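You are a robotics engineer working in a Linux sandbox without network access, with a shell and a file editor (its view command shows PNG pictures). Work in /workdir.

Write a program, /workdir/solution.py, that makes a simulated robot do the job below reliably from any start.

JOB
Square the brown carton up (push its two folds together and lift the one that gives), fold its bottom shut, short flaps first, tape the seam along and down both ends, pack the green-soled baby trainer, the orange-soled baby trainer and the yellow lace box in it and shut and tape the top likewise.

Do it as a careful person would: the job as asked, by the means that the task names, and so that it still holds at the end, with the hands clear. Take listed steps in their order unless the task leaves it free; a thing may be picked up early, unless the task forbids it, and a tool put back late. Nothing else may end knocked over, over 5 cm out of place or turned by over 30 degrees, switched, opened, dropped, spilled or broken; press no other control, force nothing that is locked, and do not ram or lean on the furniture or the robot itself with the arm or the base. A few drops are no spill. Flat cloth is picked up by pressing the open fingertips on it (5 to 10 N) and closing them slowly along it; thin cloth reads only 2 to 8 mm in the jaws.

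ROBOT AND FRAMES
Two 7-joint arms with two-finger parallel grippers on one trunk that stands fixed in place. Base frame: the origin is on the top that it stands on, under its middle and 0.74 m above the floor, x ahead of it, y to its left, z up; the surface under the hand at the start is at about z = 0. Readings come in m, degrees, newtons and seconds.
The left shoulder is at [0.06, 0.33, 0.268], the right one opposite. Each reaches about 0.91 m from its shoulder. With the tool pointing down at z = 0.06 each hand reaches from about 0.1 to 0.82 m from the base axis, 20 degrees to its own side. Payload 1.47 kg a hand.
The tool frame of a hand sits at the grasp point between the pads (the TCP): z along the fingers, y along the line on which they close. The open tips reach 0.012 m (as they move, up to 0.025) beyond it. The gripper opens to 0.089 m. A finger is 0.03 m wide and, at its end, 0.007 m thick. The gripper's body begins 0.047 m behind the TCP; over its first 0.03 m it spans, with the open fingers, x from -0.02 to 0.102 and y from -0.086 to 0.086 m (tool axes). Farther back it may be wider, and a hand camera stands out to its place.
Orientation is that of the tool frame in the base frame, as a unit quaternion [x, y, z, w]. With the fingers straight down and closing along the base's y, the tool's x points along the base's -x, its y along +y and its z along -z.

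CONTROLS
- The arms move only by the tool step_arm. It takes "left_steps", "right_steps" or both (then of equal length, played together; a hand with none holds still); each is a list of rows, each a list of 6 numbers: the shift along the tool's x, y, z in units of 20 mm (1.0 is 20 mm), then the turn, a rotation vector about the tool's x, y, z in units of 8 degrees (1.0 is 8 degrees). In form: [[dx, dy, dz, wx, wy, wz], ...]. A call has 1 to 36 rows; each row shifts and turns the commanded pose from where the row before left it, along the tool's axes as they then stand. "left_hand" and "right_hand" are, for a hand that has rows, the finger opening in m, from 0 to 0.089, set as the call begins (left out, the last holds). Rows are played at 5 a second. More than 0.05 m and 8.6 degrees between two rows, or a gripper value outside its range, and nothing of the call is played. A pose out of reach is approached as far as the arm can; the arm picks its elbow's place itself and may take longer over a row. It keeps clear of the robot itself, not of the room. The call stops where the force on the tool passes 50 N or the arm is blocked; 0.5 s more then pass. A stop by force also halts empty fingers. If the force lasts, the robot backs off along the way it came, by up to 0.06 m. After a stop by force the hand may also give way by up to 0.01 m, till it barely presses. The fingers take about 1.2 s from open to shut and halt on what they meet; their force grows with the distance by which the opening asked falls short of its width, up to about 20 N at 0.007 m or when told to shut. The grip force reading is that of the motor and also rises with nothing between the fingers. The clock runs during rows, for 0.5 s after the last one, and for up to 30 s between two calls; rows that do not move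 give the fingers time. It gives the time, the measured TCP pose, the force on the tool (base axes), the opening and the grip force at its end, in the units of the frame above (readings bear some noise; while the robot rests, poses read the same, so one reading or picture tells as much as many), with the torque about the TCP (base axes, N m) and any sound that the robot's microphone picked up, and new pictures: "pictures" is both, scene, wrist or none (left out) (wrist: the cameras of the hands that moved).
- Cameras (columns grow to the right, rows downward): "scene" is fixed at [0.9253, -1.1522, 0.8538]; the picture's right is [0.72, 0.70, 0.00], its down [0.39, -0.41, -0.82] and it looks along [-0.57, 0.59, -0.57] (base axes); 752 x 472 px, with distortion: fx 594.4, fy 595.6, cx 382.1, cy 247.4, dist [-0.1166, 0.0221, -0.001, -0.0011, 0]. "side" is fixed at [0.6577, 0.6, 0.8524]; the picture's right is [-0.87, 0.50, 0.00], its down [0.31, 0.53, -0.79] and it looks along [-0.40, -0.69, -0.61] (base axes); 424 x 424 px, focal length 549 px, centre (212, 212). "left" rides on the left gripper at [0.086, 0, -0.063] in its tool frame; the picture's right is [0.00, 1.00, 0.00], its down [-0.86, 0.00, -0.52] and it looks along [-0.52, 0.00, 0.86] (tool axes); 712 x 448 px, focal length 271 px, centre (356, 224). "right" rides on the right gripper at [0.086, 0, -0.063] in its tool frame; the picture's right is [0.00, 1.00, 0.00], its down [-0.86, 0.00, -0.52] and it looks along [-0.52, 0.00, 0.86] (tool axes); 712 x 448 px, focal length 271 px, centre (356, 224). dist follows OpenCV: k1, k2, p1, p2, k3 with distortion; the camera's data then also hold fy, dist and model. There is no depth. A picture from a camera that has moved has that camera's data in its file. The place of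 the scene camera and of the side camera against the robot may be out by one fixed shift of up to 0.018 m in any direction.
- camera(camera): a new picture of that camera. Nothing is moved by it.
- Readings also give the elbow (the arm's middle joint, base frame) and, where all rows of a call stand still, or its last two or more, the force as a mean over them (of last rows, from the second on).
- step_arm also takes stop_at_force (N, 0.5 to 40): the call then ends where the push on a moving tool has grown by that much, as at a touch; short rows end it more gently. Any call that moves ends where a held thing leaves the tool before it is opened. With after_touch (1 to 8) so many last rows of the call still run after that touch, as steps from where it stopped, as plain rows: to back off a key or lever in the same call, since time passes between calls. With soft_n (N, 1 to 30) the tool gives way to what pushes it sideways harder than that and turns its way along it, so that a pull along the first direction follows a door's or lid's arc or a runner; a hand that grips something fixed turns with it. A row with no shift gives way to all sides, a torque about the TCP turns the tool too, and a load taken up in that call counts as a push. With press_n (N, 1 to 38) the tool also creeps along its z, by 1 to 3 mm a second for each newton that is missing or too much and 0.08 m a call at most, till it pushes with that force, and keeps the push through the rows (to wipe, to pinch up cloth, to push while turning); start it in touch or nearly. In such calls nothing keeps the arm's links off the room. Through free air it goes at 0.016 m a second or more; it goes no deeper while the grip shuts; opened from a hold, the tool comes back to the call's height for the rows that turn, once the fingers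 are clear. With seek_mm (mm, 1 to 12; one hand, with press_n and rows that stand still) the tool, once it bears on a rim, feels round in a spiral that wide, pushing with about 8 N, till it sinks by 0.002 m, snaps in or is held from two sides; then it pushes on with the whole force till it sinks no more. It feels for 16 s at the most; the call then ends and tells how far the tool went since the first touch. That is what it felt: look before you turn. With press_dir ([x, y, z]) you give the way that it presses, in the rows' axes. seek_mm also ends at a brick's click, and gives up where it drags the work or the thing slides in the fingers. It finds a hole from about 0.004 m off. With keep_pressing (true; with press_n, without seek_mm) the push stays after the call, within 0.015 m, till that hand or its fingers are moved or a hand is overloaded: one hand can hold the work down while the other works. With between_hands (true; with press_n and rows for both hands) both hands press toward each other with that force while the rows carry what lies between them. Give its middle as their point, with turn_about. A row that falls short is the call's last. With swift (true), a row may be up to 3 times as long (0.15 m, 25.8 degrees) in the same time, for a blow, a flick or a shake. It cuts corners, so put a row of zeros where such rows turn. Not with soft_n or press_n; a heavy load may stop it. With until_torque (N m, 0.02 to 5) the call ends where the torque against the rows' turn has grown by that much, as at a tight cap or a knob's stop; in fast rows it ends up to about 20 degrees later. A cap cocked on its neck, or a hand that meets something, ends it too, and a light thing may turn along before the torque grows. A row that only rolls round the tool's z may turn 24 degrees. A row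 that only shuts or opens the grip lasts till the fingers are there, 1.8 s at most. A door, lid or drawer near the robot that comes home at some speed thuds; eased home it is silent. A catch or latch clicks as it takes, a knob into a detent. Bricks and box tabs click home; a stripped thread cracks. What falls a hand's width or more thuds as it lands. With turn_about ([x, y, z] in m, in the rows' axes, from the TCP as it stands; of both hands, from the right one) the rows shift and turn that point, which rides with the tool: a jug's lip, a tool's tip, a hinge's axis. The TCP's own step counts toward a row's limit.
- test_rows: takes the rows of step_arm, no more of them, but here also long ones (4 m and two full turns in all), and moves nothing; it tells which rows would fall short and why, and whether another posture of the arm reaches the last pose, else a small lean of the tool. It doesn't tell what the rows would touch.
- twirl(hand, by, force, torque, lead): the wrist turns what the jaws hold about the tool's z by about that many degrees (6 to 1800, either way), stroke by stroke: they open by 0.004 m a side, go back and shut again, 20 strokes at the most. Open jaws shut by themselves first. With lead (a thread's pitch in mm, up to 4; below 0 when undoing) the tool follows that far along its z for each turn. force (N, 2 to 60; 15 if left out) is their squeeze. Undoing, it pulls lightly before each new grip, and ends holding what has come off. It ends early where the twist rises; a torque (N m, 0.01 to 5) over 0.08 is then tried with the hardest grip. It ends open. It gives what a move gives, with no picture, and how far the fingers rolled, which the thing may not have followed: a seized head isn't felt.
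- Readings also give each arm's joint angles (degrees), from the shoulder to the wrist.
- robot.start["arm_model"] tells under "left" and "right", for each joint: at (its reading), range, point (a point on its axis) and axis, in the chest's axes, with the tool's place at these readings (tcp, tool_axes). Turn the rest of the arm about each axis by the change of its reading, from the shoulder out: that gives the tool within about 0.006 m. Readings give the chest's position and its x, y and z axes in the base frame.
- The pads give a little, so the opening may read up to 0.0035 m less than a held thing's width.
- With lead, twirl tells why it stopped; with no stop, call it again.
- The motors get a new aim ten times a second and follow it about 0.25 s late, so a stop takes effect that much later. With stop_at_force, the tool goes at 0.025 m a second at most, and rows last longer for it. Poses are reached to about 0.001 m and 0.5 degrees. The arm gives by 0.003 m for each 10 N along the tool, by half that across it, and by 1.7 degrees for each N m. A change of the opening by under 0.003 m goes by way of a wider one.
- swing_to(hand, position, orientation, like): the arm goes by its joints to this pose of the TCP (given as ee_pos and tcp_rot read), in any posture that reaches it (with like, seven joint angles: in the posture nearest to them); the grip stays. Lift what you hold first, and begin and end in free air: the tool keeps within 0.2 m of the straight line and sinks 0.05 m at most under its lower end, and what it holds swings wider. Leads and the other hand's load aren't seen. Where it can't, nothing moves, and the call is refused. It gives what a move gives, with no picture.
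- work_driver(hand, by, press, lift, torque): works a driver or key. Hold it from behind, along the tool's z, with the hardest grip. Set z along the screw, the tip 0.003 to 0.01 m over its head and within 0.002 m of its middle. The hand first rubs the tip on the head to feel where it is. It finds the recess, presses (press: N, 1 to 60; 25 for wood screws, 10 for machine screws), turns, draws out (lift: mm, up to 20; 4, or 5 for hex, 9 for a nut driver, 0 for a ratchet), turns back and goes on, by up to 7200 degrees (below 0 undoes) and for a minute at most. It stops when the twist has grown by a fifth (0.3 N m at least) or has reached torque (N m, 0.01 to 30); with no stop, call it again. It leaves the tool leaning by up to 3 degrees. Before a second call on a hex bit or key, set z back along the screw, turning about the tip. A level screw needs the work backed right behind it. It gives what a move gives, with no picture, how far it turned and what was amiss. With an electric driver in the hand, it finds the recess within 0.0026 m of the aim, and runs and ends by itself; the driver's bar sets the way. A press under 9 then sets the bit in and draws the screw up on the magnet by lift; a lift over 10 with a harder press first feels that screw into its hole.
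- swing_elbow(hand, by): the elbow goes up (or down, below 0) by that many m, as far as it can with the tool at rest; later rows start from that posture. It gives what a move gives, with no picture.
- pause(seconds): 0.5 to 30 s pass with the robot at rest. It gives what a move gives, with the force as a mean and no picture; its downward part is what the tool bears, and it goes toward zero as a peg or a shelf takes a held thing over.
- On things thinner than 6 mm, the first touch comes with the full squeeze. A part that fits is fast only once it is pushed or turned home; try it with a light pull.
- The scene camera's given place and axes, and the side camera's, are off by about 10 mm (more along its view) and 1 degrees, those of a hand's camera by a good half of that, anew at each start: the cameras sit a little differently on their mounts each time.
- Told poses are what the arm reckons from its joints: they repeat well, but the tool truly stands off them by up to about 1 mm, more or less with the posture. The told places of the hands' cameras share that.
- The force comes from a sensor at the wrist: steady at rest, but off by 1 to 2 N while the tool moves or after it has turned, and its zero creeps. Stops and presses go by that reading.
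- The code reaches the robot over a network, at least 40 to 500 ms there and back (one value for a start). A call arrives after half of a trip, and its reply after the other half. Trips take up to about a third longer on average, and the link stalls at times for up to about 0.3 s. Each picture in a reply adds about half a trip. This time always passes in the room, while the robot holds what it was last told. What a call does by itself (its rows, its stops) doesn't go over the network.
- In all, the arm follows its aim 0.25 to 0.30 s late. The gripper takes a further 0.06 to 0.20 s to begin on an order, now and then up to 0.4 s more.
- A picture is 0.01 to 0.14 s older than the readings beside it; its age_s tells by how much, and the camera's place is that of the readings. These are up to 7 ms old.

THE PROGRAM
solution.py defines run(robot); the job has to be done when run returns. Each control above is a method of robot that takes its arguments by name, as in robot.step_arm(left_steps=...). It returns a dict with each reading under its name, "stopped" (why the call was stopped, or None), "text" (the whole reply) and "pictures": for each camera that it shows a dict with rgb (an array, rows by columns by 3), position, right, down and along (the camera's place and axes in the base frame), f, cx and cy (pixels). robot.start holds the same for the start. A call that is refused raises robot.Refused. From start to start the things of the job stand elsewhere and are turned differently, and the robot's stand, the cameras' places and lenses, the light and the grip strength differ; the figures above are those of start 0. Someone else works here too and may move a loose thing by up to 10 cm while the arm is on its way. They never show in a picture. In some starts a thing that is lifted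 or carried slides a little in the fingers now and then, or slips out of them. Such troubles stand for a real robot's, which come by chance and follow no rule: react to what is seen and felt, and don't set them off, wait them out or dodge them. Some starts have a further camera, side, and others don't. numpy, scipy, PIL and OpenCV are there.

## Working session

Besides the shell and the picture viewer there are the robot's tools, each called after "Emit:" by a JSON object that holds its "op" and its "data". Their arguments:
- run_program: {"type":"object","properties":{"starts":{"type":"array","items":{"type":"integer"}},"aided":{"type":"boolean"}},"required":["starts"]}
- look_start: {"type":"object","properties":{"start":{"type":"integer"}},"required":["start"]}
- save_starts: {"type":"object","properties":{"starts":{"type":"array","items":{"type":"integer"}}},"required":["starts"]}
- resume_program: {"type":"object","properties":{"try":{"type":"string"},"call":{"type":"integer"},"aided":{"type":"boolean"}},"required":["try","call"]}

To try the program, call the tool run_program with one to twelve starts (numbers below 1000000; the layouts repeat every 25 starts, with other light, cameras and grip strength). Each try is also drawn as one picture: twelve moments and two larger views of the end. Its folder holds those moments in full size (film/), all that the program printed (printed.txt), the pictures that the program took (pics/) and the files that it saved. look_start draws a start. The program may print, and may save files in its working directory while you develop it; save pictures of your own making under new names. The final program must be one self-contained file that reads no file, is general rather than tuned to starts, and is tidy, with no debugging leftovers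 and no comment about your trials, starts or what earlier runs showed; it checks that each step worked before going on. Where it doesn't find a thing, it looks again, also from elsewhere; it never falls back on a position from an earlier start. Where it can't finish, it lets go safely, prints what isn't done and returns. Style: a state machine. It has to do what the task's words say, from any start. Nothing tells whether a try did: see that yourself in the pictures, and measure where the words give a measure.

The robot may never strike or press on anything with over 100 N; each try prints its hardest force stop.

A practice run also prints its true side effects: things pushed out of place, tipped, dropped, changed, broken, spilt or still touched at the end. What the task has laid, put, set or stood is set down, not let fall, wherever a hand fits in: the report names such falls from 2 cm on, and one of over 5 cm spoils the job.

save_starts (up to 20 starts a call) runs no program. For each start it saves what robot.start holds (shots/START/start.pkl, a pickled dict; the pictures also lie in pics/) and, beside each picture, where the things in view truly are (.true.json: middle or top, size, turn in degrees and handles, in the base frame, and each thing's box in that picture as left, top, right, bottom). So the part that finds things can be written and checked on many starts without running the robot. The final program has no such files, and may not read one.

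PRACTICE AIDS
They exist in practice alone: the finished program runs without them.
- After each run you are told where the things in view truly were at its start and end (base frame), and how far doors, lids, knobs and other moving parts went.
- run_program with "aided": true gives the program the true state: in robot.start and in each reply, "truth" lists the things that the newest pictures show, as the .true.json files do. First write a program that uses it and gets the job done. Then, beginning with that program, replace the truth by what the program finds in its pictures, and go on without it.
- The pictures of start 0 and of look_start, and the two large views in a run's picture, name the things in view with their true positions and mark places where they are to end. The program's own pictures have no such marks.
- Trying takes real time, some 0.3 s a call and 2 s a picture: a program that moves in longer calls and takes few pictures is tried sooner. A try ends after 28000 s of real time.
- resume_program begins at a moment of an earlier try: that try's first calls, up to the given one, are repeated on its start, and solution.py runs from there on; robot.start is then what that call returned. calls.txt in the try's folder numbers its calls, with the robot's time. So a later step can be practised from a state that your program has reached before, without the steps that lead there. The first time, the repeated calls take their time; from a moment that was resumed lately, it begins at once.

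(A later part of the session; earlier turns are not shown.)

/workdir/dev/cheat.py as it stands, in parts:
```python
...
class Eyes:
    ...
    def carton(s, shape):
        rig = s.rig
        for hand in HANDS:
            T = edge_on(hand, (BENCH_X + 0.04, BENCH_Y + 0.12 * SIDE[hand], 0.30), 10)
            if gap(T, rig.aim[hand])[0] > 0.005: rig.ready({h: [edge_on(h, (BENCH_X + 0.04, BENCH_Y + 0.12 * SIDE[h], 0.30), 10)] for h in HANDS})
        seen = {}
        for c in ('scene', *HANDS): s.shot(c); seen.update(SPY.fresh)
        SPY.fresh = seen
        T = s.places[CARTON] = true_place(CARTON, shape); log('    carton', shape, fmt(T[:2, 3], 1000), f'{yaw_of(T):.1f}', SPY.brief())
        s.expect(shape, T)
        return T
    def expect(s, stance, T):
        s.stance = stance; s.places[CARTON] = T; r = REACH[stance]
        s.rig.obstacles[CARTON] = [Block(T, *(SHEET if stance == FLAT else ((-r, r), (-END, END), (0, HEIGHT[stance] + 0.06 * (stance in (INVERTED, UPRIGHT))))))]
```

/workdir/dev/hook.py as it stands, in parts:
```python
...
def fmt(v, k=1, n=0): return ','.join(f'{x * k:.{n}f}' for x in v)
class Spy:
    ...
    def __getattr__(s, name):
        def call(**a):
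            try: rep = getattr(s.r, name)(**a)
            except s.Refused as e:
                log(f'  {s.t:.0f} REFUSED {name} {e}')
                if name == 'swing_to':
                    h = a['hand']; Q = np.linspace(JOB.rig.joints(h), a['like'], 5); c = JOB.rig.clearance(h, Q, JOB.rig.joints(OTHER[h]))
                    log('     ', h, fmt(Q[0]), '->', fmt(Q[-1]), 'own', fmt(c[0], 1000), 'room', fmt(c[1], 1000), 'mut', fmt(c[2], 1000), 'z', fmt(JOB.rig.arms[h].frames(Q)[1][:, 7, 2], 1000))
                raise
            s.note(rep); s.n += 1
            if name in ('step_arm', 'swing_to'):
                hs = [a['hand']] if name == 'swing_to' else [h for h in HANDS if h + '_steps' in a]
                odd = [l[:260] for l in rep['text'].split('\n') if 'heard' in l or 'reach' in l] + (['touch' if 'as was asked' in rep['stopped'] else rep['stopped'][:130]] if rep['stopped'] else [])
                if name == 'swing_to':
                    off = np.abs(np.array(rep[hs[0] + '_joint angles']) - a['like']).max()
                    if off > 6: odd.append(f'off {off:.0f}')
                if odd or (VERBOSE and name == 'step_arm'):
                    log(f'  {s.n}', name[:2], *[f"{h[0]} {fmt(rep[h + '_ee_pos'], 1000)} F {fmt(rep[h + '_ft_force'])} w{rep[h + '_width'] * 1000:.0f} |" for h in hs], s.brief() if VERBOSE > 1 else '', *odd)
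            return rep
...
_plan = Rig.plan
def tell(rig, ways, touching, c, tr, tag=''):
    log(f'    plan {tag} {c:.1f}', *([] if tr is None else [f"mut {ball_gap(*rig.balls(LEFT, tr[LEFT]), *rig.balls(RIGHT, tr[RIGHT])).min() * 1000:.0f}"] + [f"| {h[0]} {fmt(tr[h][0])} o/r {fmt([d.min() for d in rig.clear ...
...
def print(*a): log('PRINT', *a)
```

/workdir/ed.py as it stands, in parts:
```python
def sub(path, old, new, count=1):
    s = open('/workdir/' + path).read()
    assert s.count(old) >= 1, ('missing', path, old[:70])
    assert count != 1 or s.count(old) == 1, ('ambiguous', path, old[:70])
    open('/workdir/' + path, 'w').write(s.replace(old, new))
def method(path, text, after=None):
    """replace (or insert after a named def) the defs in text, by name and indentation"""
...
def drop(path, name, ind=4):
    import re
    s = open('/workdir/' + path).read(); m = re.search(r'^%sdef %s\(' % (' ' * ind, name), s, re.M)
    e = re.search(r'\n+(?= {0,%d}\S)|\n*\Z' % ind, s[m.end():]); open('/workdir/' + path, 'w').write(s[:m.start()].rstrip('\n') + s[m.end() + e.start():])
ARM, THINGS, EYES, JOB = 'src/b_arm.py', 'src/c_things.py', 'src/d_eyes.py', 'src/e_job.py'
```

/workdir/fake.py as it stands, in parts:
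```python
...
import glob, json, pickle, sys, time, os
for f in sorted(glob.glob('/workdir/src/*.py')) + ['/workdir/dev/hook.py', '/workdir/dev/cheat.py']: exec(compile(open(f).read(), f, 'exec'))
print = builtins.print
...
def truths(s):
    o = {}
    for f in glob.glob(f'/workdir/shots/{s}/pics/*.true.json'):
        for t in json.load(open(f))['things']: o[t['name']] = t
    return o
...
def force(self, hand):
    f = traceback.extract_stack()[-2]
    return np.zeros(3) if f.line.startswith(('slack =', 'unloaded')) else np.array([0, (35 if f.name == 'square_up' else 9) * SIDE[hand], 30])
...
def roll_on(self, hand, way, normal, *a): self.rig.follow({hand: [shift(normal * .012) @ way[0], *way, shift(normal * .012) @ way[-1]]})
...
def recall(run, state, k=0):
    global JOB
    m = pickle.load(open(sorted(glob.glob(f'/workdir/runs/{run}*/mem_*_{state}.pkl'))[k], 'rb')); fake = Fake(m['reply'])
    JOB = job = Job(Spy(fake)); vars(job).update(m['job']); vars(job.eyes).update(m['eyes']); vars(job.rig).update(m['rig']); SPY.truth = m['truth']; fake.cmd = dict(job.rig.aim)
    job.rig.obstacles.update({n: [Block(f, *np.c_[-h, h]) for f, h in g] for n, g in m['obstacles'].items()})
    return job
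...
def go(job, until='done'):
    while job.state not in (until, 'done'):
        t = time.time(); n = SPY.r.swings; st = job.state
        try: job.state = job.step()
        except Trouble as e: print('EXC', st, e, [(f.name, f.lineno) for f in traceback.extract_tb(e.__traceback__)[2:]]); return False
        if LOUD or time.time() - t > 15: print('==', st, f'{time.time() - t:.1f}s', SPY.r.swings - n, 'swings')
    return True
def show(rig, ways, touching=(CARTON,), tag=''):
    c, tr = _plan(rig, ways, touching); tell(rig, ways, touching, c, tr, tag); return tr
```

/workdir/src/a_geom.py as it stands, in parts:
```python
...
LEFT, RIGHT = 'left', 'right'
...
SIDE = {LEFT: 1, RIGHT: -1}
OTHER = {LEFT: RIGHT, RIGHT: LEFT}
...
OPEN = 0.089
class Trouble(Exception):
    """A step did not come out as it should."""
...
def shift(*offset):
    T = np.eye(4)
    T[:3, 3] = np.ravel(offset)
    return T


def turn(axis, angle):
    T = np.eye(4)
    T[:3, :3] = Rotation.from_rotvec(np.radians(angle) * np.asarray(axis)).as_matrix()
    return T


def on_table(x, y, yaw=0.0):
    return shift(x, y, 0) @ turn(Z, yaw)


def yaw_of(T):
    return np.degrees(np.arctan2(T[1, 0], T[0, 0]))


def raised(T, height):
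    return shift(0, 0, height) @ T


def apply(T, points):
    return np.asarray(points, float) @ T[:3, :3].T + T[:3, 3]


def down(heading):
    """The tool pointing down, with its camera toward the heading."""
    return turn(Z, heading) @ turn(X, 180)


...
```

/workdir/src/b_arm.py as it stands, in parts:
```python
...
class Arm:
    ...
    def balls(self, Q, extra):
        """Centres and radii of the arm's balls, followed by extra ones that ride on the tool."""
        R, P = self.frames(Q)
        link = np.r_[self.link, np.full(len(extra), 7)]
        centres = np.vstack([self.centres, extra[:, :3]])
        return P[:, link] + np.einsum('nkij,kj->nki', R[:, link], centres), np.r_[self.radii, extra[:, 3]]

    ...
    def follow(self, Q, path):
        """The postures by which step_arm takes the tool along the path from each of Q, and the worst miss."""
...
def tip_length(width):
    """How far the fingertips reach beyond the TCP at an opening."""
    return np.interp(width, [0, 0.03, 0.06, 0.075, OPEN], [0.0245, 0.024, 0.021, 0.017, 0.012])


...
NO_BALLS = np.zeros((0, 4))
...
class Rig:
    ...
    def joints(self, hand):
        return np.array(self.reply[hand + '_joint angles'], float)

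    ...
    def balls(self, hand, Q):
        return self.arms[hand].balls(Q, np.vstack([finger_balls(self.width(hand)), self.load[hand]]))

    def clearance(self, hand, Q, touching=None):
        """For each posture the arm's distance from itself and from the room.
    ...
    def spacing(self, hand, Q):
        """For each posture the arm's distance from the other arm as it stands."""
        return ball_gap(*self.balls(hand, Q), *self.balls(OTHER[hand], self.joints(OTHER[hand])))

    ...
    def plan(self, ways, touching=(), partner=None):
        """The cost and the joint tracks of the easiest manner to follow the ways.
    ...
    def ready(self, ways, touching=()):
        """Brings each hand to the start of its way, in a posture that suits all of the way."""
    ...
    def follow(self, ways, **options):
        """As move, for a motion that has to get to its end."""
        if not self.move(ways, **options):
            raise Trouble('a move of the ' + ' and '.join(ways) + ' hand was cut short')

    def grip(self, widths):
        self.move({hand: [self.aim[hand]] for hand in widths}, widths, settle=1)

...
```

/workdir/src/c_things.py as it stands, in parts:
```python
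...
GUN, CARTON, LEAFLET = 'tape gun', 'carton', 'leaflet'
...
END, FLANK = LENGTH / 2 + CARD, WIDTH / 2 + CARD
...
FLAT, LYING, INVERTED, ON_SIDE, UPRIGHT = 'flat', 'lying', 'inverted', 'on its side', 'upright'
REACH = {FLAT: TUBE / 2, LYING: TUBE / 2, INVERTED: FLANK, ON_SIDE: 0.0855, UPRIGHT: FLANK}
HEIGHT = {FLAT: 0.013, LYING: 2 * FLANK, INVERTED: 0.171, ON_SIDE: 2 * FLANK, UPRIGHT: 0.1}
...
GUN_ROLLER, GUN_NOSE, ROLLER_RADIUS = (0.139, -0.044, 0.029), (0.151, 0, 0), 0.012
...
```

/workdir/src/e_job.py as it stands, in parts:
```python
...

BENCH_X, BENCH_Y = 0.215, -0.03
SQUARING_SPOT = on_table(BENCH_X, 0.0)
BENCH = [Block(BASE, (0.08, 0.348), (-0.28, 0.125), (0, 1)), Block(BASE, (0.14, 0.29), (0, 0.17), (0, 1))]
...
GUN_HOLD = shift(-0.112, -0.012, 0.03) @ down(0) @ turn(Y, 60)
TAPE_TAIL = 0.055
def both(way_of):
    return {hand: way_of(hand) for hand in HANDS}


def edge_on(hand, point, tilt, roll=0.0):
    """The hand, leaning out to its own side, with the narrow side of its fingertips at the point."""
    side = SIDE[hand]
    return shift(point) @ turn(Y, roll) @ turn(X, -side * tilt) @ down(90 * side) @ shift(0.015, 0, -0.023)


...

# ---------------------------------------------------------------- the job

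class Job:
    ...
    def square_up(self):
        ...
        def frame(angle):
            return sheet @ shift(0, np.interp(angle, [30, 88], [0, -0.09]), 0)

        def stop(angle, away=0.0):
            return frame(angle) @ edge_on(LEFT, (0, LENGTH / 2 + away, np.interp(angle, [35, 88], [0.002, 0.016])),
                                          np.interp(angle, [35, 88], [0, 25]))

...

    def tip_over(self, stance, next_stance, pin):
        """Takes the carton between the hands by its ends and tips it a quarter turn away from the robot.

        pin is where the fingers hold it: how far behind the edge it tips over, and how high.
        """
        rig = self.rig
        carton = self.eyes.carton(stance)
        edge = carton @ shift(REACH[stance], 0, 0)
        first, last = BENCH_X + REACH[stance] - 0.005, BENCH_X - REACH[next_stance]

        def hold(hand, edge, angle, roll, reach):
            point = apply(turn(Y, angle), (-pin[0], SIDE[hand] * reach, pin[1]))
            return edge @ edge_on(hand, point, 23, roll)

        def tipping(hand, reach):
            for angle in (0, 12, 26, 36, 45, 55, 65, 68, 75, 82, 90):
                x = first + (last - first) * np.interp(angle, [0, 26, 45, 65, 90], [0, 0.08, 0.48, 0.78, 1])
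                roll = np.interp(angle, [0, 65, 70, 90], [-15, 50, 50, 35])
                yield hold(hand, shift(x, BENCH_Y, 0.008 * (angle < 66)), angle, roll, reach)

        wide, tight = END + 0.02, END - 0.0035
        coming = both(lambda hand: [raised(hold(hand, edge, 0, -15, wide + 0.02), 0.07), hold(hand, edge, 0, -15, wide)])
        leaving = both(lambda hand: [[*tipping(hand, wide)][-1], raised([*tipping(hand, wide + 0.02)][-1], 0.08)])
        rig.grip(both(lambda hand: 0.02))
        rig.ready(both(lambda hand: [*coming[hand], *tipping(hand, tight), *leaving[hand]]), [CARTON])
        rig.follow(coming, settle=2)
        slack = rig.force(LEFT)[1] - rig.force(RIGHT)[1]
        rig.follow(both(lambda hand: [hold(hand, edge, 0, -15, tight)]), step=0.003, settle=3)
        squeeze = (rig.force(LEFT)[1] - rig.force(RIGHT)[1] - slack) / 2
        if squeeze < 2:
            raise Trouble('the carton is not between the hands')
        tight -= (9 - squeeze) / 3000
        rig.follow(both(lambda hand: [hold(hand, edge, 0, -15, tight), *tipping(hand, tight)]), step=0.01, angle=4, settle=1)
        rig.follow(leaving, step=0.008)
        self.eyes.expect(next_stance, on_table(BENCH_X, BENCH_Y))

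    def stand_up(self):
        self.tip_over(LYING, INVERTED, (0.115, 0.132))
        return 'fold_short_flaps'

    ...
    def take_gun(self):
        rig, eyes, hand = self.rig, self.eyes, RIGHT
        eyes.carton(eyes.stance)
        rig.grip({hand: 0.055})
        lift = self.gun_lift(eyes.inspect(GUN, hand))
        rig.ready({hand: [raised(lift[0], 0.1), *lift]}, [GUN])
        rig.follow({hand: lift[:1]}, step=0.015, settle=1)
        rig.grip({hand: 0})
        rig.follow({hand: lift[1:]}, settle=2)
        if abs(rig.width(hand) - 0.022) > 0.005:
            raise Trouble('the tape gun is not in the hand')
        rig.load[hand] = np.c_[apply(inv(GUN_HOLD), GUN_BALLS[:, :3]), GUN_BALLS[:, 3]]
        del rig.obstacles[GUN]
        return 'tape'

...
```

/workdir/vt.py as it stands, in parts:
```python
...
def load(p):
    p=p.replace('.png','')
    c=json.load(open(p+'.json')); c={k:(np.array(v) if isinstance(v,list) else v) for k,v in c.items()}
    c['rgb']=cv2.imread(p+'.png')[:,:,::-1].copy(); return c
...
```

View /workdir/runs/041_start9/film.png

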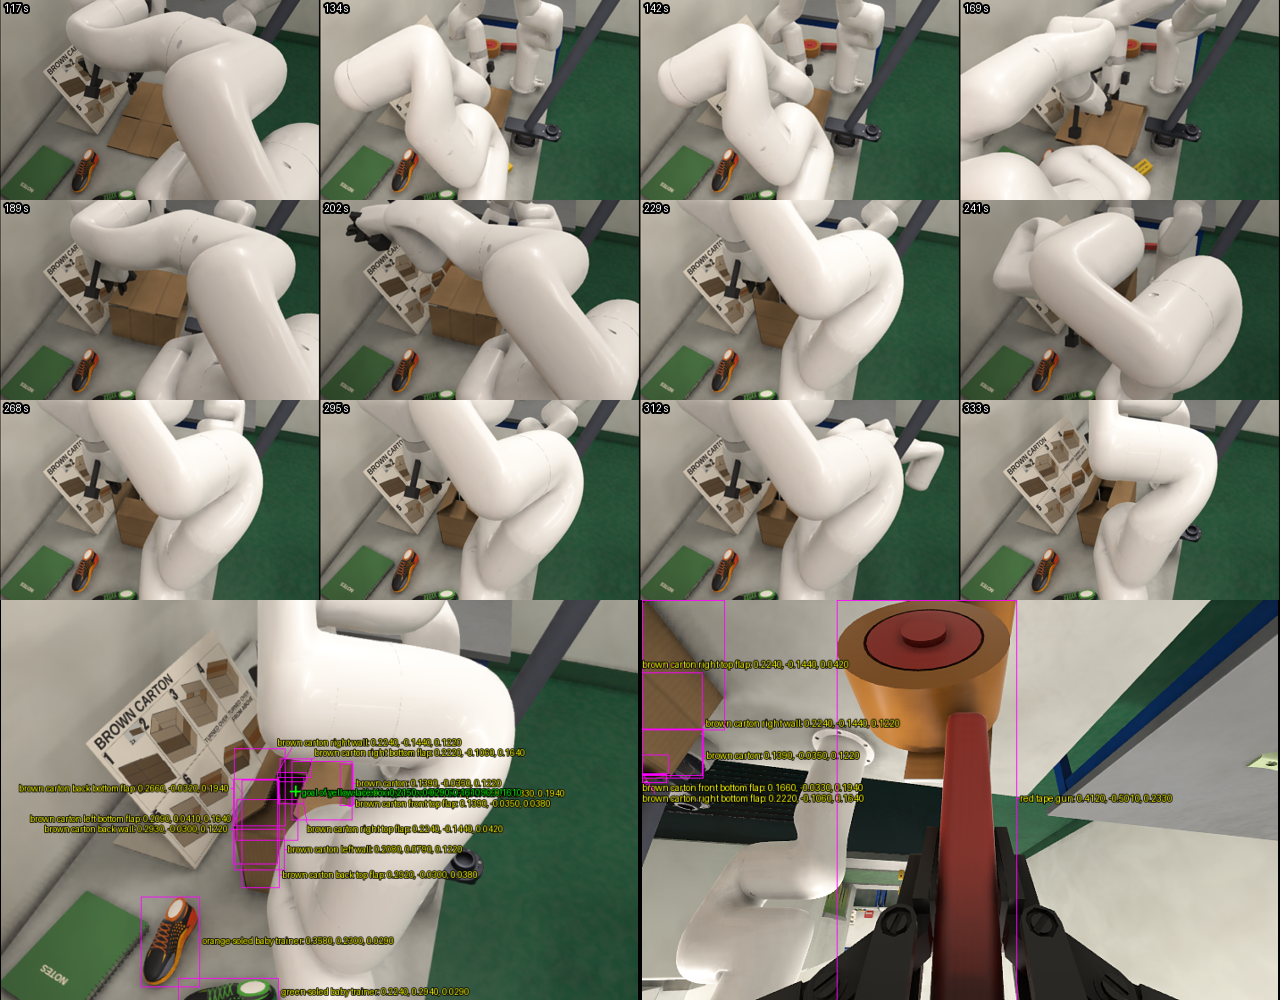

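```bash
cd /workdir && cat > tmp/s1.py <<'EOF'
from fake import *
job = recall('041', 'tape'); rig = job.rig
rig.reply['left_width'] = OPEN
def setup(stance, X0, Y0, yaw=0):
    carton, top = on_table(X0, Y0, yaw), HEIGHT[stance]; job.eyes.expect(stance, carton)
    out, over = END + ROLLER_RADIUS, top + ROLLER_RADIUS
    roller = lambda y, z, lean: carton @ shift(0, y, z) @ turn(X, lean) @ turn(Y, 90) @ inv(shift(GUN_ROLLER)) @ GUN_HOLD
    holder = lambda x, y, h, hd, p: carton @ shift(x, y, top + h) @ down(hd) @ turn(Y, p) @ shift(0.015, 0, -tip_length(OPEN))
    return carton, top, out, over, roller, holder
res = []
for ax, ay, ah, hd, p in itertools.product((-0.095,), (-0.06, 0, 0.05), (0.04,), (-70, -90, -110), (15, 35)):
    tot = []
    for stance in (INVERTED, UPRIGHT):
        carton, top, out, over, roller, holder = setup(stance, 0.25, -0.03)
        H = lambda h: holder(0, -0.06, h, -45, 35); A = holder(ax, ay, ah, hd, p); A0 = holder(ax, -0.06, ah, hd, p); B = lambda h: holder(0, 0.04, h, -90, 25)
        ways = {LEFT: [H(.08), H(0), H(0), H(0), H(0), H(.04), A0, A, A, A, B(.04), B(0), B(0), B(0)],
                RIGHT: [roller(out + .03, top - .04, 5)] * 2 + [roller(out, top - .055, 5), roller(out, over + .01, 5)] + [roller(.078, over, 5)] * 4 + [roller(-.104, over, 25)] + [roller(-.11, over + .02, 72)] * 3 + [roller(-out, top - .055, 72), roller(-out - .11, top - .045, 65)]}
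        c, tr = _plan(rig, ways, [CARTON]) if False else rig.plan(ways, [CARTON]); tot.append((c, ways, tr))
    res.append((sum(t[0] for t in tot), (ax, ay, ah, hd, p), tot))
for c, k, tot in sorted(res, key=lambda r: r[0])[:6]:
    for c, ways, tr in tot: tell(rig, ways, [CARTON], c, tr, str(k))
EOF
time python3 - < tmp/s1.py
```

```text
    plan (-0.095, 0, 0.04, -70, 15) 30.1 mut -18 | l -7,13,95,115,130,-48,-110 o/r 102,31 lim 16 | r 18,21,48,75,14,99,65 o/r 83,84 lim 49
    plan (-0.095, 0, 0.04, -70, 15) 31.4 mut -18 | l 10,12,78,126,119,-39,-95 o/r 92,14 lim 21 | r 15,19,48,89,15,88,60 o/r 99,70 lim 45
    plan (-0.095, -0.06, 0.04, -70, 35) 35.2 mut -10 | l 25,-29,43,145,13,25,15 o/r 74,0 lim 24 | r 18,21,48,75,14,99,65 o/r 83,84 lim 49
    plan (-0.095, -0.06, 0.04, -70, 35) 28.1 mut -10 | l 19,-21,51,151,3,11,25 o/r 51,15 lim 18 | r 15,19,48,89,15,88,60 o/r 99,70 lim 45
    plan (-0.095, 0.05, 0.04, -70, 15) 30.9 mut -20 | l -7,13,95,115,130,-48,-110 o/r 102,27 lim 16 | r 18,21,48,75,14,99,65 o/r 83,85 lim 49
    plan (-0.095, 0.05, 0.04, -70, 15) 32.5 mut -20 | l 10,12,78,126,119,-39,-95 o/r 91,14 lim 20 | r 15,19,48,89,15,88,60 o/r 99,70 lim 45
    plan (-0.095, -0.06, 0.04, -70, 15) 32.6 mut -21 | l -7,13,95,115,130,-48,-110 o/r 102,32 lim 15 | r 18,21,48,75,14,99,65 o/r 83,84 lim 49
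    plan (-0.095, -0.06, 0.04, -70, 15) 33.6 mut -21 | l 10,12,78,126,119,-39,-95 o/r 93,14 lim 20 | r 15,19,48,89,15,88,60 o/r 99,70 lim 45
    plan (-0.095, 0.05, 0.04, -90, 35) 34.0 mut -24 | l -3,25,100,118,116,-58,-100 o/r 88,21 lim 22 | r 18,21,48,75,14,99,65 o/r 83,86 lim 49
    plan (-0.095, 0.05, 0.04, -90, 35) 37.4 mut -24 | l 6,18,85,127,112,-44,-90 o/r 57,14 lim 21 | r 15,19,48,89,15,88,60 o/r 99,70 lim 45
    plan (-0.095, 0, 0.04, -110, 15) 37.8 mut -23 | l 25,-29,43,145,13,25,15 o/r 74,8 lim 24 | r 18,21,48,75,14,99,65 o/r 83,86 lim 49
    plan (-0.095, 0, 0.04, -110, 15) 34.1 mut -23 | l 43,-15,23,150,-31,13,50 o/r 88,16 lim 19 | r 15,19,48,89,15,88,60 o/r 99,70 lim 45
real	0m30.362s
user	0m24.431s
sys	0m5.916s
```

```bash
cd /workdir && head -9 tmp/s1.py > tmp/s0.py && cat > tmp/s2.py <<'EOF'
def detail(ways):
    c, tr = rig.plan(ways, [CARTON]); tell(rig, ways, [CARTON], c, tr)
    if tr is None: return
    a, ra = rig.balls(LEFT, tr[LEFT]); b, rb = rig.balls(RIGHT, tr[RIGHT])
    D = norm(a[:, :, None] - b[:, None], axis=3) - ra[:, None] - rb
    L = np.r_[rig.arms[LEFT].link, [8] * 8, [9] * 40]
    print('   ', ' '.join(f'{d.min()*1e3:.0f}({L[np.unravel_index(d.argmin(), d.shape)[0]]}{L[np.unravel_index(d.argmin(), d.shape)[1]]})' for d in D[::2]))
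    return tr
carton, top, out, over, roller, holder = setup(INVERTED, 0.25, -0.03)
H = lambda h: holder(0, -0.06, h, -45, 35)
detail({LEFT: [H(.08), H(0), H(0), H(0), H(0), H(.04)], RIGHT: [roller(out + .03, top - .04, 5)] * 2 + [roller(out, top - .055, 5), roller(out, over + .01, 5)] + [roller(.078, over, 5)]})
for hd, p, x, y in ((-45, 35, -.11, -.06), (-90, 0, -.11, -.06), (-90, 0, -.11, .05), (-90, 0, -.11, .15), (-90, -20, -.11, .15), (-90, 30, -.11, .0), (-135, 20, -.11, -.0), (180, 0, -.11, 0)):
    print(hd, p, x, y); detail({LEFT: [holder(x, y, .04, hd, p)], RIGHT: [roller(.078, over, 5), roller(-.104, over, 25)]})
EOF
cat tmp/s0.py tmp/s2.py | python3 -
```

```text
    plan  3.3 mut 40 | l -6,5,89,114,141,-43,-120 o/r 132,34 lim 34 | r 35,17,25,75,21,101,60 o/r 111,154 lim 67
    43(54) 66(47) 60(47) 56(47) 41(47) 43(79) 40(68)
-45 35 -0.11 -0.06
    plan  54.2 mut 24 | l 59,-25,25,150,-25,27,60 o/r 109,-23 lim 31 | r 24,6,27,79,25,110,55 o/r 97,145 lim 57
    69(89) 39(89) 32(89) 24(89) 28(79)
-90 0 -0.11 -0.06
    plan  24.7 mut -13 | l -22,18,107,122,-19,65,5 o/r 141,29 lim 59 | r 24,6,27,79,25,110,55 o/r 97,145 lim 57
    47(47) 55(68) 40(89) -3(89) -5(89)
-90 0 -0.11 0.05
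    plan  23.2 mut -11 | l 86,-27,-9,143,-4,64,-10 o/r 124,25 lim 38 | r 24,6,27,79,25,110,55 o/r 97,145 lim 57
    28(89) -10(89) -3(89) -1(89) 41(89)
-90 0 -0.11 0.15
    plan  24.7 mut -13 | l 33,-57,29,155,24,79,-45 o/r 92,56 lim 26 | r 24,6,27,79,25,110,55 o/r 97,145 lim 57
    -3(89) -3(89) 41(89) 60(79) 86(79)
-90 -20 -0.11 0.15
    plan  24.0 mut -12 | l 71,-28,4,143,-3,84,-15 o/r 123,23 lim 38 | r 24,6,27,79,25,110,55 o/r 97,145 lim 57
    -10(89) -12(89) 19(89) 56(79) 77(79)
-90 30 -0.11 0.0
    plan  24.9 mut -13 | l 35,-47,38,157,56,45,-55 o/r 77,24 lim 24 | r 24,6,27,79,25,110,55 o/r 97,145 lim 57
    35(89) -6(89) -3(89) -7(89) 31(89)
-135 20 -0.11 -0.0
    plan  17.5 mut -1 | l 77,-25,-7,145,19,53,-75 o/r 121,29 lim 36 | r 24,6,27,79,25,110,55 o/r 97,145 lim 57
    9(68) 4(68) 7(79) -1(89) -1(89)
180 0 -0.11 0
    plan  35.1 mut 26 | l 64,-20,14,137,6,62,-105 o/r 132,-13 lim 44 | r 24,6,27,79,25,110,55 o/r 97,145 lim 57
    76(89) 43(79) 26(79) 27(79) 36(79)
```

```bash
cd /workdir && sed -i "s/rig.reply\['left_width'\] = OPEN/rig.reply['left_width'] = 0/" tmp/s0.py tmp/s1.py && sed -i 's/itertools.product((-0.095,), (-0.06, 0, 0.05), (0.04,), (-70, -90, -110), (15, 35))/itertools.product((-0.115,), (-0.06, 0.03), (0.04,), (-70, -90, -110), (5, 20, 35))/' tmp/s1.py && python3 - < tmp/s1.py
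```

```text
    plan (-0.115, -0.06, 0.04, -70, 20) 9.0 mut 30 | l -7,9,93,114,136,-45,-115 o/r 114,21 lim 12 | r 18,21,48,75,14,99,65 o/r 83,84 lim 49
    plan (-0.115, -0.06, 0.04, -70, 20) 10.3 mut 31 | l 18,8,68,125,125,-36,-100 o/r 96,14 lim 13 | r 15,19,48,89,15,88,60 o/r 99,70 lim 45
    plan (-0.115, 0.03, 0.04, -90, 20) 15.6 mut 15 | l -6,5,89,114,141,-43,-120 o/r 117,27 lim 9 | r 18,21,48,75,14,99,65 o/r 83,85 lim 49
    plan (-0.115, 0.03, 0.04, -90, 20) 14.3 mut 19 | l 18,8,68,125,125,-36,-100 o/r 96,14 lim 13 | r 15,19,48,89,15,88,60 o/r 99,70 lim 46
    plan (-0.115, -0.06, 0.04, -70, 35) 20.0 mut 38 | l 25,-29,43,145,13,25,15 o/r 74,-4 lim 24 | r 18,21,48,75,14,99,65 o/r 83,84 lim 49
    plan (-0.115, -0.06, 0.04, -70, 35) 10.9 mut 35 | l 16,-22,54,151,10,11,20 o/r 51,12 lim 18 | r 15,19,48,89,15,88,60 o/r 99,70 lim 45
    plan (-0.115, -0.06, 0.04, -90, 35) 12.9 mut 24 | l -7,13,95,115,130,-48,-110 o/r 110,12 lim 14 | r 18,21,48,75,14,99,65 o/r 83,85 lim 49
    plan (-0.115, -0.06, 0.04, -90, 35) 18.7 mut 24 | l 16,-22,54,151,10,11,20 o/r 51,4 lim 18 | r 15,19,48,89,15,88,60 o/r 99,70 lim 45
    plan (-0.115, -0.06, 0.04, -90, 20) 17.1 mut 15 | l -6,5,89,114,141,-43,-120 o/r 118,34 lim 7 | r 18,21,48,75,14,99,65 o/r 83,85 lim 49
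    plan (-0.115, -0.06, 0.04, -90, 20) 15.3 mut 19 | l 18,8,68,125,125,-36,-100 o/r 97,14 lim 11 | r 15,19,48,89,15,88,60 o/r 99,70 lim 45
    plan (-0.115, 0.03, 0.04, -90, 35) 13.4 mut 24 | l -7,9,93,114,136,-45,-115 o/r 102,14 lim 13 | r 18,21,48,75,14,99,65 o/r 83,85 lim 49
    plan (-0.115, 0.03, 0.04, -90, 35) 19.2 mut 24 | l 141,10,-67,119,162,-27,-135 o/r 106,12 lim 5 | r 15,19,48,89,15,88,60 o/r 99,70 lim 46
```

```bash
cd /workdir && cat > tmp/s2.py <<'EOF'
import os
part = int(os.environ['P']); res = []
K = list(itertools.product(((-45, 35), (-60, 30), (-30, 30), (-60, 45)), ((-.115, -.06, -70, 20), (-.115, -.12, -70, 30), (-.115, -.12, -80, 45), (-.125, -.14, -60, 15))))
for (h0, p0), (ax, ay, hd, p) in K[part::2]:
    tot = []
    for stance in (INVERTED, UPRIGHT):
        carton, top, out, over, roller, holder = setup(stance, 0.25, -0.03)
        H = lambda h: holder(0, -0.06, h, h0, p0); A = holder(ax, ay, .21 - top, hd, p)
        ways = {LEFT: [H(.08), H(0), H(0), H(0), H(0), H(.04), A],
                RIGHT: [roller(out + .03, top - .04, 5)] * 2 + [roller(out, top - .055, 5), roller(out, over + .01, 5)] + [roller(.078, over, 5)] * 3 + [roller(-.104, over, 25)] + [roller(-.11, over + .02, 72)] + [roller(-out, top - .055, 72), roller(-out - .11, top - .045, 65)]}
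        c, tr = rig.plan(ways, [CARTON]); tot.append((c, ways, tr))
    res.append((sum(t[0] for t in tot), (h0, p0, ax, ay, hd, p), tot))
for c, k, tot in sorted(res, key=lambda r: r[0])[:3]:
    for c, ways, tr in tot: tell(rig, ways, [CARTON], c, tr, str(k))
EOF
export OMP_NUM_THREADS=1 OPENBLAS_NUM_THREADS=1; for p in 0 1; do cat tmp/s0.py tmp/s2.py | P=$p python3 - > tmp/o$p & done; wait; cat tmp/o0 tmp/o1
```

```text
    plan (-45, 35, -0.115, -0.06, -70, 20) 5.5 mut 31 | l 2,2,79,113,147,-42,-125 o/r 120,25 lim 28 | r 18,21,48,75,14,99,65 o/r 83,84 lim 49
    plan (-45, 35, -0.115, -0.06, -70, 20) 6.8 mut 40 | l 35,5,49,124,131,-33,-105 o/r 127,15 lim 17 | r 15,19,48,89,15,88,60 o/r 99,70 lim 45
    plan (-30, 30, -0.115, -0.12, -80, 45) 5.4 mut 28 | l 52,-18,19,136,-22,39,55 o/r 106,26 lim 28 | r 18,21,48,75,14,99,65 o/r 87,84 lim 51
    plan (-30, 30, -0.115, -0.12, -80, 45) 11.6 mut 24 | l 16,-19,54,144,-11,25,50 o/r 74,10 lim 27 | r 15,19,48,89,15,88,60 o/r 103,70 lim 45
    plan (-30, 30, -0.115, -0.06, -70, 20) 9.5 mut 18 | l 105,-19,-30,134,-43,47,70 o/r 125,19 lim 39 | r 18,21,48,75,14,99,65 o/r 83,84 lim 49
    plan (-30, 30, -0.115, -0.06, -70, 20) 9.5 mut 40 | l 63,12,21,113,138,-45,-100 o/r 130,27 lim 7 | r 15,19,48,89,15,88,60 o/r 99,70 lim 46
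    plan (-45, 35, -0.115, -0.12, -70, 30) 8.2 mut 31 | l -6,5,89,114,141,-43,-120 o/r 128,14 lim 34 | r 59,16,-6,74,29,104,55 o/r 101,97 lim 50
    plan (-45, 35, -0.115, -0.12, -70, 30) 10.3 mut 40 | l 35,5,49,124,131,-33,-105 o/r 128,7 lim 34 | r 61,14,-8,88,29,93,50 o/r 112,70 lim 43
    plan (-30, 30, -0.125, -0.14, -60, 15) 13.5 mut 9 | l 51,10,32,103,144,-54,-110 o/r 101,38 lim 28 | r 35,17,25,75,21,101,60 o/r 84,97 lim 50
    plan (-30, 30, -0.125, -0.14, -60, 15) 8.8 mut 20 | l 63,12,21,113,138,-45,-100 o/r 103,31 lim 25 | r 61,14,-8,88,29,93,50 o/r 112,70 lim 43
    plan (-30, 30, -0.115, -0.12, -70, 30) 11.3 mut 13 | l 122,-23,-44,134,-50,52,75 o/r 128,20 lim 37 | r 18,21,48,75,14,99,65 o/r 83,84 lim 49
    plan (-30, 30, -0.115, -0.12, -70, 30) 11.5 mut 41 | l 63,12,21,113,138,-45,-100 o/r 132,5 lim 20 | r 61,14,-8,88,29,93,50 o/r 112,70 lim 43
```

```bash
cd /workdir && python3 - <<'EOF'
from ed import *
sub(JOB, """BENCH_X, BENCH_Y = 0.215, -0.03
SQUARING_SPOT = on_table(BENCH_X, 0.0)""", """FAR_EDGE, BENCH_Y = 0.333, -0.03
SQUARING_SPOT = on_table(FAR_EDGE - REACH[FLAT], 0.0)""")
sub(JOB, "first, last = BENCH_X + REACH[stance] - 0.005, BENCH_X - REACH[next_stance]\n", "\n")
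sub(JOB, "        edge = carton @ shift(REACH[stance], 0, 0)\n        \n", "        edge = carton @ shift(REACH[stance], 0, 0)\n")
sub(JOB, "x = first + (last - first) * np", "x = FAR_EDGE - 2 * REACH[next_stance] * np")
sub(JOB, "on_table(BENCH_X, BENCH_Y))", "on_table(FAR_EDGE - REACH[next_stance], BENCH_Y))")
sub('dev/cheat.py', "BENCH_X + 0.04", "0.255", 2)
sub(JOB, """# ---------------------------------------------------------------- the job
""", '''class Seam:
    """The poses of both hands for taping. The gun is drawn from the carton's left end to its right."""

    def __init__(self, carton, top):
        self.carton, self.top = carton, top
        out, over = END + ROLLER_RADIUS, ROLLER_RADIUS
        self.coming = self.roller(out + 0.03, -0.04, 5)
        self.first_end = [self.roller(out, z, 5) for z in np.linspace(-TAPE_TAIL, -0.012, 4)]
        self.first_edge = self.roller(out + 0.006, over + 0.01, 5)
        self.along = [self.roller(y, over, np.interp(y, [-0.11, 0.06], [25, 5])) for y in np.linspace(0.104, -0.104, 9)]
        self.last_edge = [self.roller(-0.104, over + 0.018, lean) for lean in range(32, 73, 8)] + [self.roller(-out - 0.01, over + 0.01, 72)]
        self.last_end = [self.roller(-out, z, 72) for z in np.linspace(-0.013, -TAPE_TAIL, 4)]
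        self.cut = self.roller(-out - 0.11, 0.01 - TAPE_TAIL, 65)
        self.aside = self.holder(0.21 - top, -0.115, -70, 20)

    def roller(self, y, z, lean):
        return self.carton @ shift(0, y, self.top + z) @ turn(X, lean) @ turn(Y, 90) @ inv(shift(GUN_ROLLER)) @ GUN_HOLD

    def holder(self, z, x=0.0, heading=-45, pitch=35):
        return self.carton @ shift(x, -0.06, self.top + z) @ down(heading) @ turn(Y, pitch) @ shift(0.015, 0, -tip_length(OPEN))

    def backstop(self, away):
        return self.carton @ edge_on(LEFT, (0, END + away, self.top - 0.035), 25)


# ---------------------------------------------------------------- the job
''')
drop(JOB, 'tape')
sub(JOB, "return 'tape'", "return 'hold_flaps'")
method(JOB, '''
    def seam(self):
        return Seam(self.eyes.places[CARTON], HEIGHT[self.eyes.stance])

    def hold_flaps(self):
        """Brings the gun to the start of the seam, and holds the long flaps shut with the other hand."""
        rig, seam = self.rig, self.seam()
        rig.grip({LEFT: 0})
        rig.ready({LEFT: [seam.holder(0.1), *[seam.holder(0)] * 4, seam.holder(0.04), seam.aside],
                   RIGHT: [seam.coming, seam.coming, seam.first_end[0], seam.first_edge, *[seam.along[1]] * 3,
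                           seam.along[-1], *seam.last_edge, seam.last_end[-1], seam.cut]}, [CARTON])
        rig.grip({LEFT: OPEN})
        unloaded = rig.force(LEFT)[2]
        for height in np.arange(0.005, -0.016, -0.002):
            rig.follow({LEFT: [seam.holder(height)]}, step=0.005, settle=2)
            if rig.force(LEFT)[2] - unloaded > 26:
                break
        return 'tape_first_end'

    def tape_first_end(self):
        rig, seam = self.rig, self.seam()
        self.roll_on(RIGHT, seam.first_end, seam.carton[:3, 1], 4.0, 0.0025)
        rig.follow({RIGHT: [seam.first_edge]}, step=0.008)
        self.roll_on(RIGHT, seam.along[:2], Z, 7, 0.0005)
        return 'tape_seam'

    def tape_seam(self):
        rig, seam = self.rig, self.seam()
        rig.follow({LEFT: [seam.holder(0.04)]})
        rig.grip({LEFT: 0})
        rig.follow({LEFT: [seam.aside]})
        self.roll_on(RIGHT, seam.along[1:], Z, 7, 0.0005)
        rig.follow({RIGHT: seam.last_edge})
        return 'tape_last_end'

    def tape_last_end(self):
        rig, seam = self.rig, self.seam()
        self.eyes.expect(self.eyes.stance, seam.carton, shut=True)
        rig.ready({LEFT: [raised(seam.backstop(0.04), 0.08), seam.backstop(0.02), seam.backstop(0)]}, [CARTON])
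        rig.follow({LEFT: [seam.backstop(0.02), seam.backstop(0)]}, widths={LEFT: OPEN}, step=0.008)
        self.roll_on(RIGHT, seam.last_end, -seam.carton[:3, 1], 4.5, 0.0012)
        rig.follow({RIGHT: [seam.cut]}, step=0.012)
        rig.follow({LEFT: [seam.backstop(0.02), raised(seam.backstop(0.04), 0.08)]})
        return 'put_gun_back'
''', after='roll_on')
sub('dev/cheat.py', "def expect(s, stance, T):", "def expect(s, stance, T, shut=False):")
sub('dev/cheat.py', "(stance in (INVERTED, UPRIGHT))", "(stance in (INVERTED, UPRIGHT) and not shut)")
sub('dev/hook.py', "JOB.rig.clearance(h, Q, JOB.rig.joints(OTHER[h]))", "(*JOB.rig.clearance(h, Q), JOB.rig.spacing(h, Q))")
EOF
python3 - <<'EOF'
import fake
from fake import *
job = recall('040', 'stand_up'); fake.LOUD = True
go(job, 'pack')
EOF
```

```text
    carton lying 216,-63 0.0 lw=84 C 217,-57,2 y-90 t0
    plan tip_over 68.8 mut 223 | l 6,-40,21,152,-141,-48,-90 o/r 68,43 lim 15 | r 89,-74,-26,162,144,-66,-10 o/r 34,-25 lim 9
EXC stand_up the work is out of reach for the left and right arm [('stand_up', 286), ('tip_over', 273), ('ready', 329)]
```

```bash
cd /workdir && cat > tmp/s2.py <<'EOF'
import os
part = int(os.environ['P']); rig.reply['left_width'] = rig.reply['right_width'] = 0.02; rig.load[RIGHT] = NO_BALLS
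def ways(stance, next_stance, pin, y0, tilt, r0, BY):
    edge = on_table(FAR_EDGE, y0)
    def hold(hand, edge, angle, roll, reach):
        return edge @ edge_on(hand, apply(turn(Y, angle), (-pin[0], SIDE[hand] * reach, pin[1])), tilt, roll)
    def tipping(hand, reach):
        for angle in (0, 26, 45, 65, 90):
            x = FAR_EDGE - 2 * REACH[next_stance] * np.interp(angle, [0, 26, 45, 65, 90], [0, 0.08, 0.48, 0.78, 1])
            yield hold(hand, shift(x, BY, 0.008 * (angle < 66)), angle, np.interp(angle, [0, 65, 70, 90], [r0, 50, 50, 35]), reach)
    wide, tight = END + 0.018, END - 0.0035
    return both(lambda hand: [raised(hold(hand, edge, 0, r0, wide), 0.07), hold(hand, edge, 0, r0, wide), *tipping(hand, tight), raised([*tipping(hand, wide + 0.02)][-1], 0.08)])
for tilt, r0 in list(itertools.product((3, 10, 23, 35), (-15, -5)))[part::2]:
    print(tilt, r0, [round(rig.plan(ways(LYING, INVERTED, (0.115, 0.132), y0, tilt, r0, -0.02), [CARTON])[0], 1) for y0 in (-0.06, -0.03, 0)],
      [round(rig.plan(ways(INVERTED, ON_SIDE, (0.075, 0.138), y0, tilt, r0, -0.02), [CARTON])[0], 1) for y0 in (-0.06, -0.03, 0)])
EOF
cat > par <<'EOF'
#!/bin/bash
cd /workdir; export OMP_NUM_THREADS=1 OPENBLAS_NUM_THREADS=1; for p in 0 1; do cat "$@" | P=$p python3 - > tmp/o$p 2>&1 & done; wait; cat tmp/o0 tmp/o1
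EOF
chmod +x par; ./par tmp/s0.py tmp/s2.py | sed 's/np.float64//g'
```

```text
3 -15 [(26.3), (26.5), (24.9)] [(24.3), (23.2), (26.9)]
10 -15 [(31.2), (28.8), (21.8)] [(34.7), (33.5), (31.5)]
23 -15 [(50.0), (43.6), (39.4)] [(39.1), (35.7), (31.4)]
35 -15 [(77.6), (76.1), (74.6)] [(42.7), (43.7), (42.8)]
3 -5 [(7.4), (8.7), (9.2)] [(18.2), (17.5), (18.0)]
10 -5 [(13.8), (13.1), (11.2)] [(21.6), (21.4), (21.0)]
23 -5 [(21.1), (18.6), (15.6)] [(23.4), (22.9), (21.3)]
35 -5 [(33.0), (34.1), (36.2)] [(18.5), (18.8), (18.5)]
```

```bash
cd /workdir && head -12 tmp/s2.py > tmp/s3.py && cat > tmp/s2.py <<'EOF'
for tilt, r0 in list(itertools.product((3, 23), (-15, -5)))[part::2]:
    tr = show(rig, ways(LYING, INVERTED, (0.115, 0.132), -0.02, tilt, r0, -0.02), tag=f'{tilt} {r0}'); print('        ', fmt(tr[LEFT][len(tr[LEFT])*2//3]), fmt(tr[LEFT][-1]))
    show(rig, ways(INVERTED, ON_SIDE, (0.075, 0.138), -0.02, tilt, r0, -0.02))
EOF
./par tmp/s0.py tmp/s3.py tmp/s2.py; R=040 ./lg plan
```

```text
    plan 3 -15 24.6 mut 139 | l 36,-62,23,163,12,64,135 o/r 47,29 lim 8 | r 57,-68,0,167,-12,70,150 o/r 47,32 lim 3
         23,11,3,118,22,97,111 22,-3,1,124,16,91,110
    plan  23.4 mut 89 | l 30,-55,20,160,10,60,130 o/r 59,31 lim 11 | r 153,96,-137,159,53,97,80 o/r 73,-2 lim 13
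    plan 23 -15 41.8 mut 223 | l 15,-41,12,154,-149,-47,-85 o/r 63,40 lim 12 | r 100,-60,-25,159,141,-57,5 o/r 49,-13 lim 11
         10,33,7,108,-147,-83,-79 7,20,4,112,-152,-79,-84
    plan  35.0 mut 223 | l -2,-35,19,150,-141,-50,-100 o/r 78,36 lim 17 | r 152,94,-148,169,60,97,70 o/r 43,-2 lim 1
    plan 3 -5 8.6 mut 139 | l 33,-53,17,158,13,68,130 o/r 66,24 lim 13 | r 76,-64,-22,161,-23,77,160 o/r 65,32 lim 10
         23,11,3,118,22,97,111 22,-3,0,124,16,91,110
    plan  17.5 mut 105 | l 13,-50,28,154,23,69,115 o/r 68,31 lim 19 | r 151,81,-137,153,48,96,80 o/r 88,-2 lim 19
    plan 23 -5 17.5 mut 223 | l -1,-33,19,150,-142,-56,-95 o/r 70,48 lim 15 | r 146,95,-150,167,56,111,70 o/r 48,21 lim 3
         -2,35,22,107,-153,-80,-72 -7,22,22,111,-156,-77,-79
    plan  22.2 mut 223 | l -2,-24,18,143,-144,-54,-95 o/r 77,36 lim 17 | r 140,85,-144,162,59,106,65 o/r 65,-2 lim 10
# runs/040_start9
    plan l cost 1.7 q -39,20,102,143,152,-45,-5 -> -19,18,80,150,142,-7,4 own/room/mut 66,32,1000 lim 23
    plan r cost 1.9 q 106,26,-107,154,-138,-57,145 -> 136,40,-131,159,-124,-66,145 own/room/mut 87,55,130 lim 21
    plan l cost 2.2 q 7,-40,19,153,-142,-48,-90 -> -3,15,18,120,-153,-75,-82 own/room/mut 67,69,1000 lim 18
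    plan r cost 20.8 q 115,-87,-26,165,133,-82,15 -> 129,-90,-66,126,141,-90,2 own/room/mut 37,-6,223 lim 5
    plan r cost 2.0 q 7,-26,-3,137,-155,-74,-95 -> 10,-24,7,132,-150,-73,-84 own/room/mut 84,91,92 lim 20
    plan r cost 4.1 q 122,-48,-12,141,151,-65,25 -> 119,-55,-17,141,149,-70,16 own/room/mut 71,32,28 lim 24
```

```bash
cd /workdir && python3 - <<'EOF'
from ed import *
method(JOB, '''
    def tip_over(self, stance, next_stance, pin):
        """Takes the carton between the hands by its ends and tips it a quarter turn away from the robot.

        pin is where the fingers hold it: how far behind the edge it tips over, and how high. The hands
        turn it in the air till the pin is past that edge, then set the edge down and let it pivot.
        """
        rig = self.rig
        edge = self.eyes.carton(stance) @ shift(REACH[stance], 0, 0)
        carried = np.degrees(np.arctan2(*pin)) + 14
        first_roll = 46 - carried

        def hold(hand, edge, angle, reach):
            point = apply(turn(Y, angle), (-pin[0], SIDE[hand] * reach, pin[1]))
            return edge @ edge_on(hand, point, 12, np.interp(angle, [0, carried, 90], [first_roll, 46, 38]))

        def tipping(hand, reach):
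            stages = np.r_[np.linspace(0, carried, 5), np.linspace(carried, 90, 7)]
            drawn_in = np.r_[0, 0.04, 0.2, 0.55, 0.88, 0.88, 0.88, 0.88, 0.88, 0.9, 0.95, 1]
            heights = np.r_[np.full(5, 0.008), np.linspace(-0.001, -0.002, 7)]
            return [hold(hand, shift(FAR_EDGE - 2 * REACH[next_stance] * share, BENCH_Y, z), angle, reach)
                    for angle, share, z in zip(stages, drawn_in, heights)]

        wide, tight = END + 0.018, END - 0.0035
        coming = both(lambda hand: [raised(hold(hand, edge, 0, wide), 0.07), hold(hand, edge, 0, wide)])
        leaving = both(lambda hand: [tipping(hand, wide)[-1], raised(tipping(hand, wide + 0.015)[-1], 0.11)])
        rig.grip(both(lambda hand: 0.022))
        rig.ready(both(lambda hand: coming[hand] + tipping(hand, tight) + leaving[hand]), [CARTON])
        rig.follow(coming, settle=2)
        slack = rig.force(LEFT)[1] - rig.force(RIGHT)[1]
        rig.follow(both(lambda hand: [hold(hand, edge, 0, tight)]), step=0.003, settle=3)
        squeeze = (rig.force(LEFT)[1] - rig.force(RIGHT)[1] - slack) / 2
        if squeeze < 2:
            raise Trouble('the carton is not between the hands')
        tight -= (9 - squeeze) / 3000
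        rig.follow(both(lambda hand: [hold(hand, edge, 0, tight)] + tipping(hand, tight)), step=0.01, angle=4, settle=1)
        rig.follow(leaving, step=0.008)
        self.eyes.expect(next_stance, on_table(FAR_EDGE - REACH[next_stance], BENCH_Y))
''')
sub(JOB, "[30, 88], [0, -0.09]", "[30, 88], [0, -0.07]")
sub(JOB, "[35, 88], [0, 25]", "[35, 88], [0, 20]")
EOF
python3 - <<'EOF'
import fake
from fake import *
job = recall('040', 'stand_up'); fake.LOUD = True
go(job, 'pack')
EOF
```

```text
    carton lying 216,-63 0.0 lw=84 C 217,-57,2 y-90 t0
    plan tip_over 21.2 mut 162 | l 30,-56,25,161,26,58,125 o/r 52,38 lim 10 | r 149,97,-151,166,46,106,70 o/r 49,22 lim 3
   !! tip_over:277 r own 49 room 40 mut 220 lim 3 q 158,107,-137,178,58,104,73
   !! tip_over:279 r own 49 room 39 mut 177 lim 4 q 160,108,-133,176,63,105,77
   !! tip_over:284 r own 53 room 23 mut 162 lim 5 q 97,51,-92,128,52,108,69
== stand_up 2.6s 11 swings
    carton inverted 254,-30 0.0 lw=84 C 217,-57,2 y-90 t0
== fold_short_flaps 1.1s 7 swings
    carton inverted 254,-30 0.0 lw=84 C 217,-57,2 y-90 t0
   !! fold_long_flaps:337 l own 121 room 68 mut 28 lim 36 q 29,-19,17,145,44,48,109
   !! fold_long_flaps:337 r own 117 room 41 mut 28 lim 34 q 124,-39,-44,147,131,-42,20
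== fold_long_flaps 2.3s 7 swings
    carton inverted 254,-30 0.0 lw=84 C 217,-57,2 y-90 t0
    spot tape gun [0.241, -0.545, 0.029] 13.0 0
== take_gun 1.7s 7 swings
== hold_flaps 1.5s 6 swings
== tape_first_end 0.0s 0 swings
   !! tape_seam:410 l own 117 room 25 mut 27 lim 38 q 13,25,88,112,137,-55,-131
   !! tape_seam:411 r own 88 room 128 mut 27 lim 52 q -10,-26,9,110,29,126,1
== tape_seam 0.1s 0 swings
EXC tape_last_end the left arm has no free way [('tape_last_end', 418), ('ready', 334), ('travel', 323)]
```

```bash
cd /workdir && python3 - <<'EOF'
from fake import *
for s in range(25):
    o = truths(s); t = o.get('leaflet')
    if t:
        T = on_table(*t['centre'][:2], t['yaw'] + 90) @ shift(-0.0965, 0, 0); print(s, fmt(T[:2, 3], 1000), f'{yaw_of(T):.0f}', end=' | ')
print(t)
EOF
```

```text
1 388,-170 0 | 2 369,-198 11 | 3 388,-170 0 | 4 381,-267 5 | 5 400,-142 -7 | 6 324,-179 9 | 7 394,-220 -1 | 8 388,-220 0 | 9 378,-139 -3 | 10 388,-170 0 | 11 344,-209 2 | 12 338,-98 -5 | 13 385,-192 0 | 14 388,-170 0 | 15 412,-223 2 | 16 388,-170 0 | 18 364,-294 -6 | 19 388,-170 0 | 20 388,-170 0 | 21 388,-170 0 | 22 403,-95 3 | 23 388,-170 0 | 24 388,-220 0 | {'name': 'leaflet', 'centre': [0.485, -0.22, 0.133], 'size': [0.42, 0.193, 0.265], 'yaw': -90.0, 'tilt': 0, 'foot_top_z': [0.0, 0.265], 'box': [0, 85, 271, 435]}
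```

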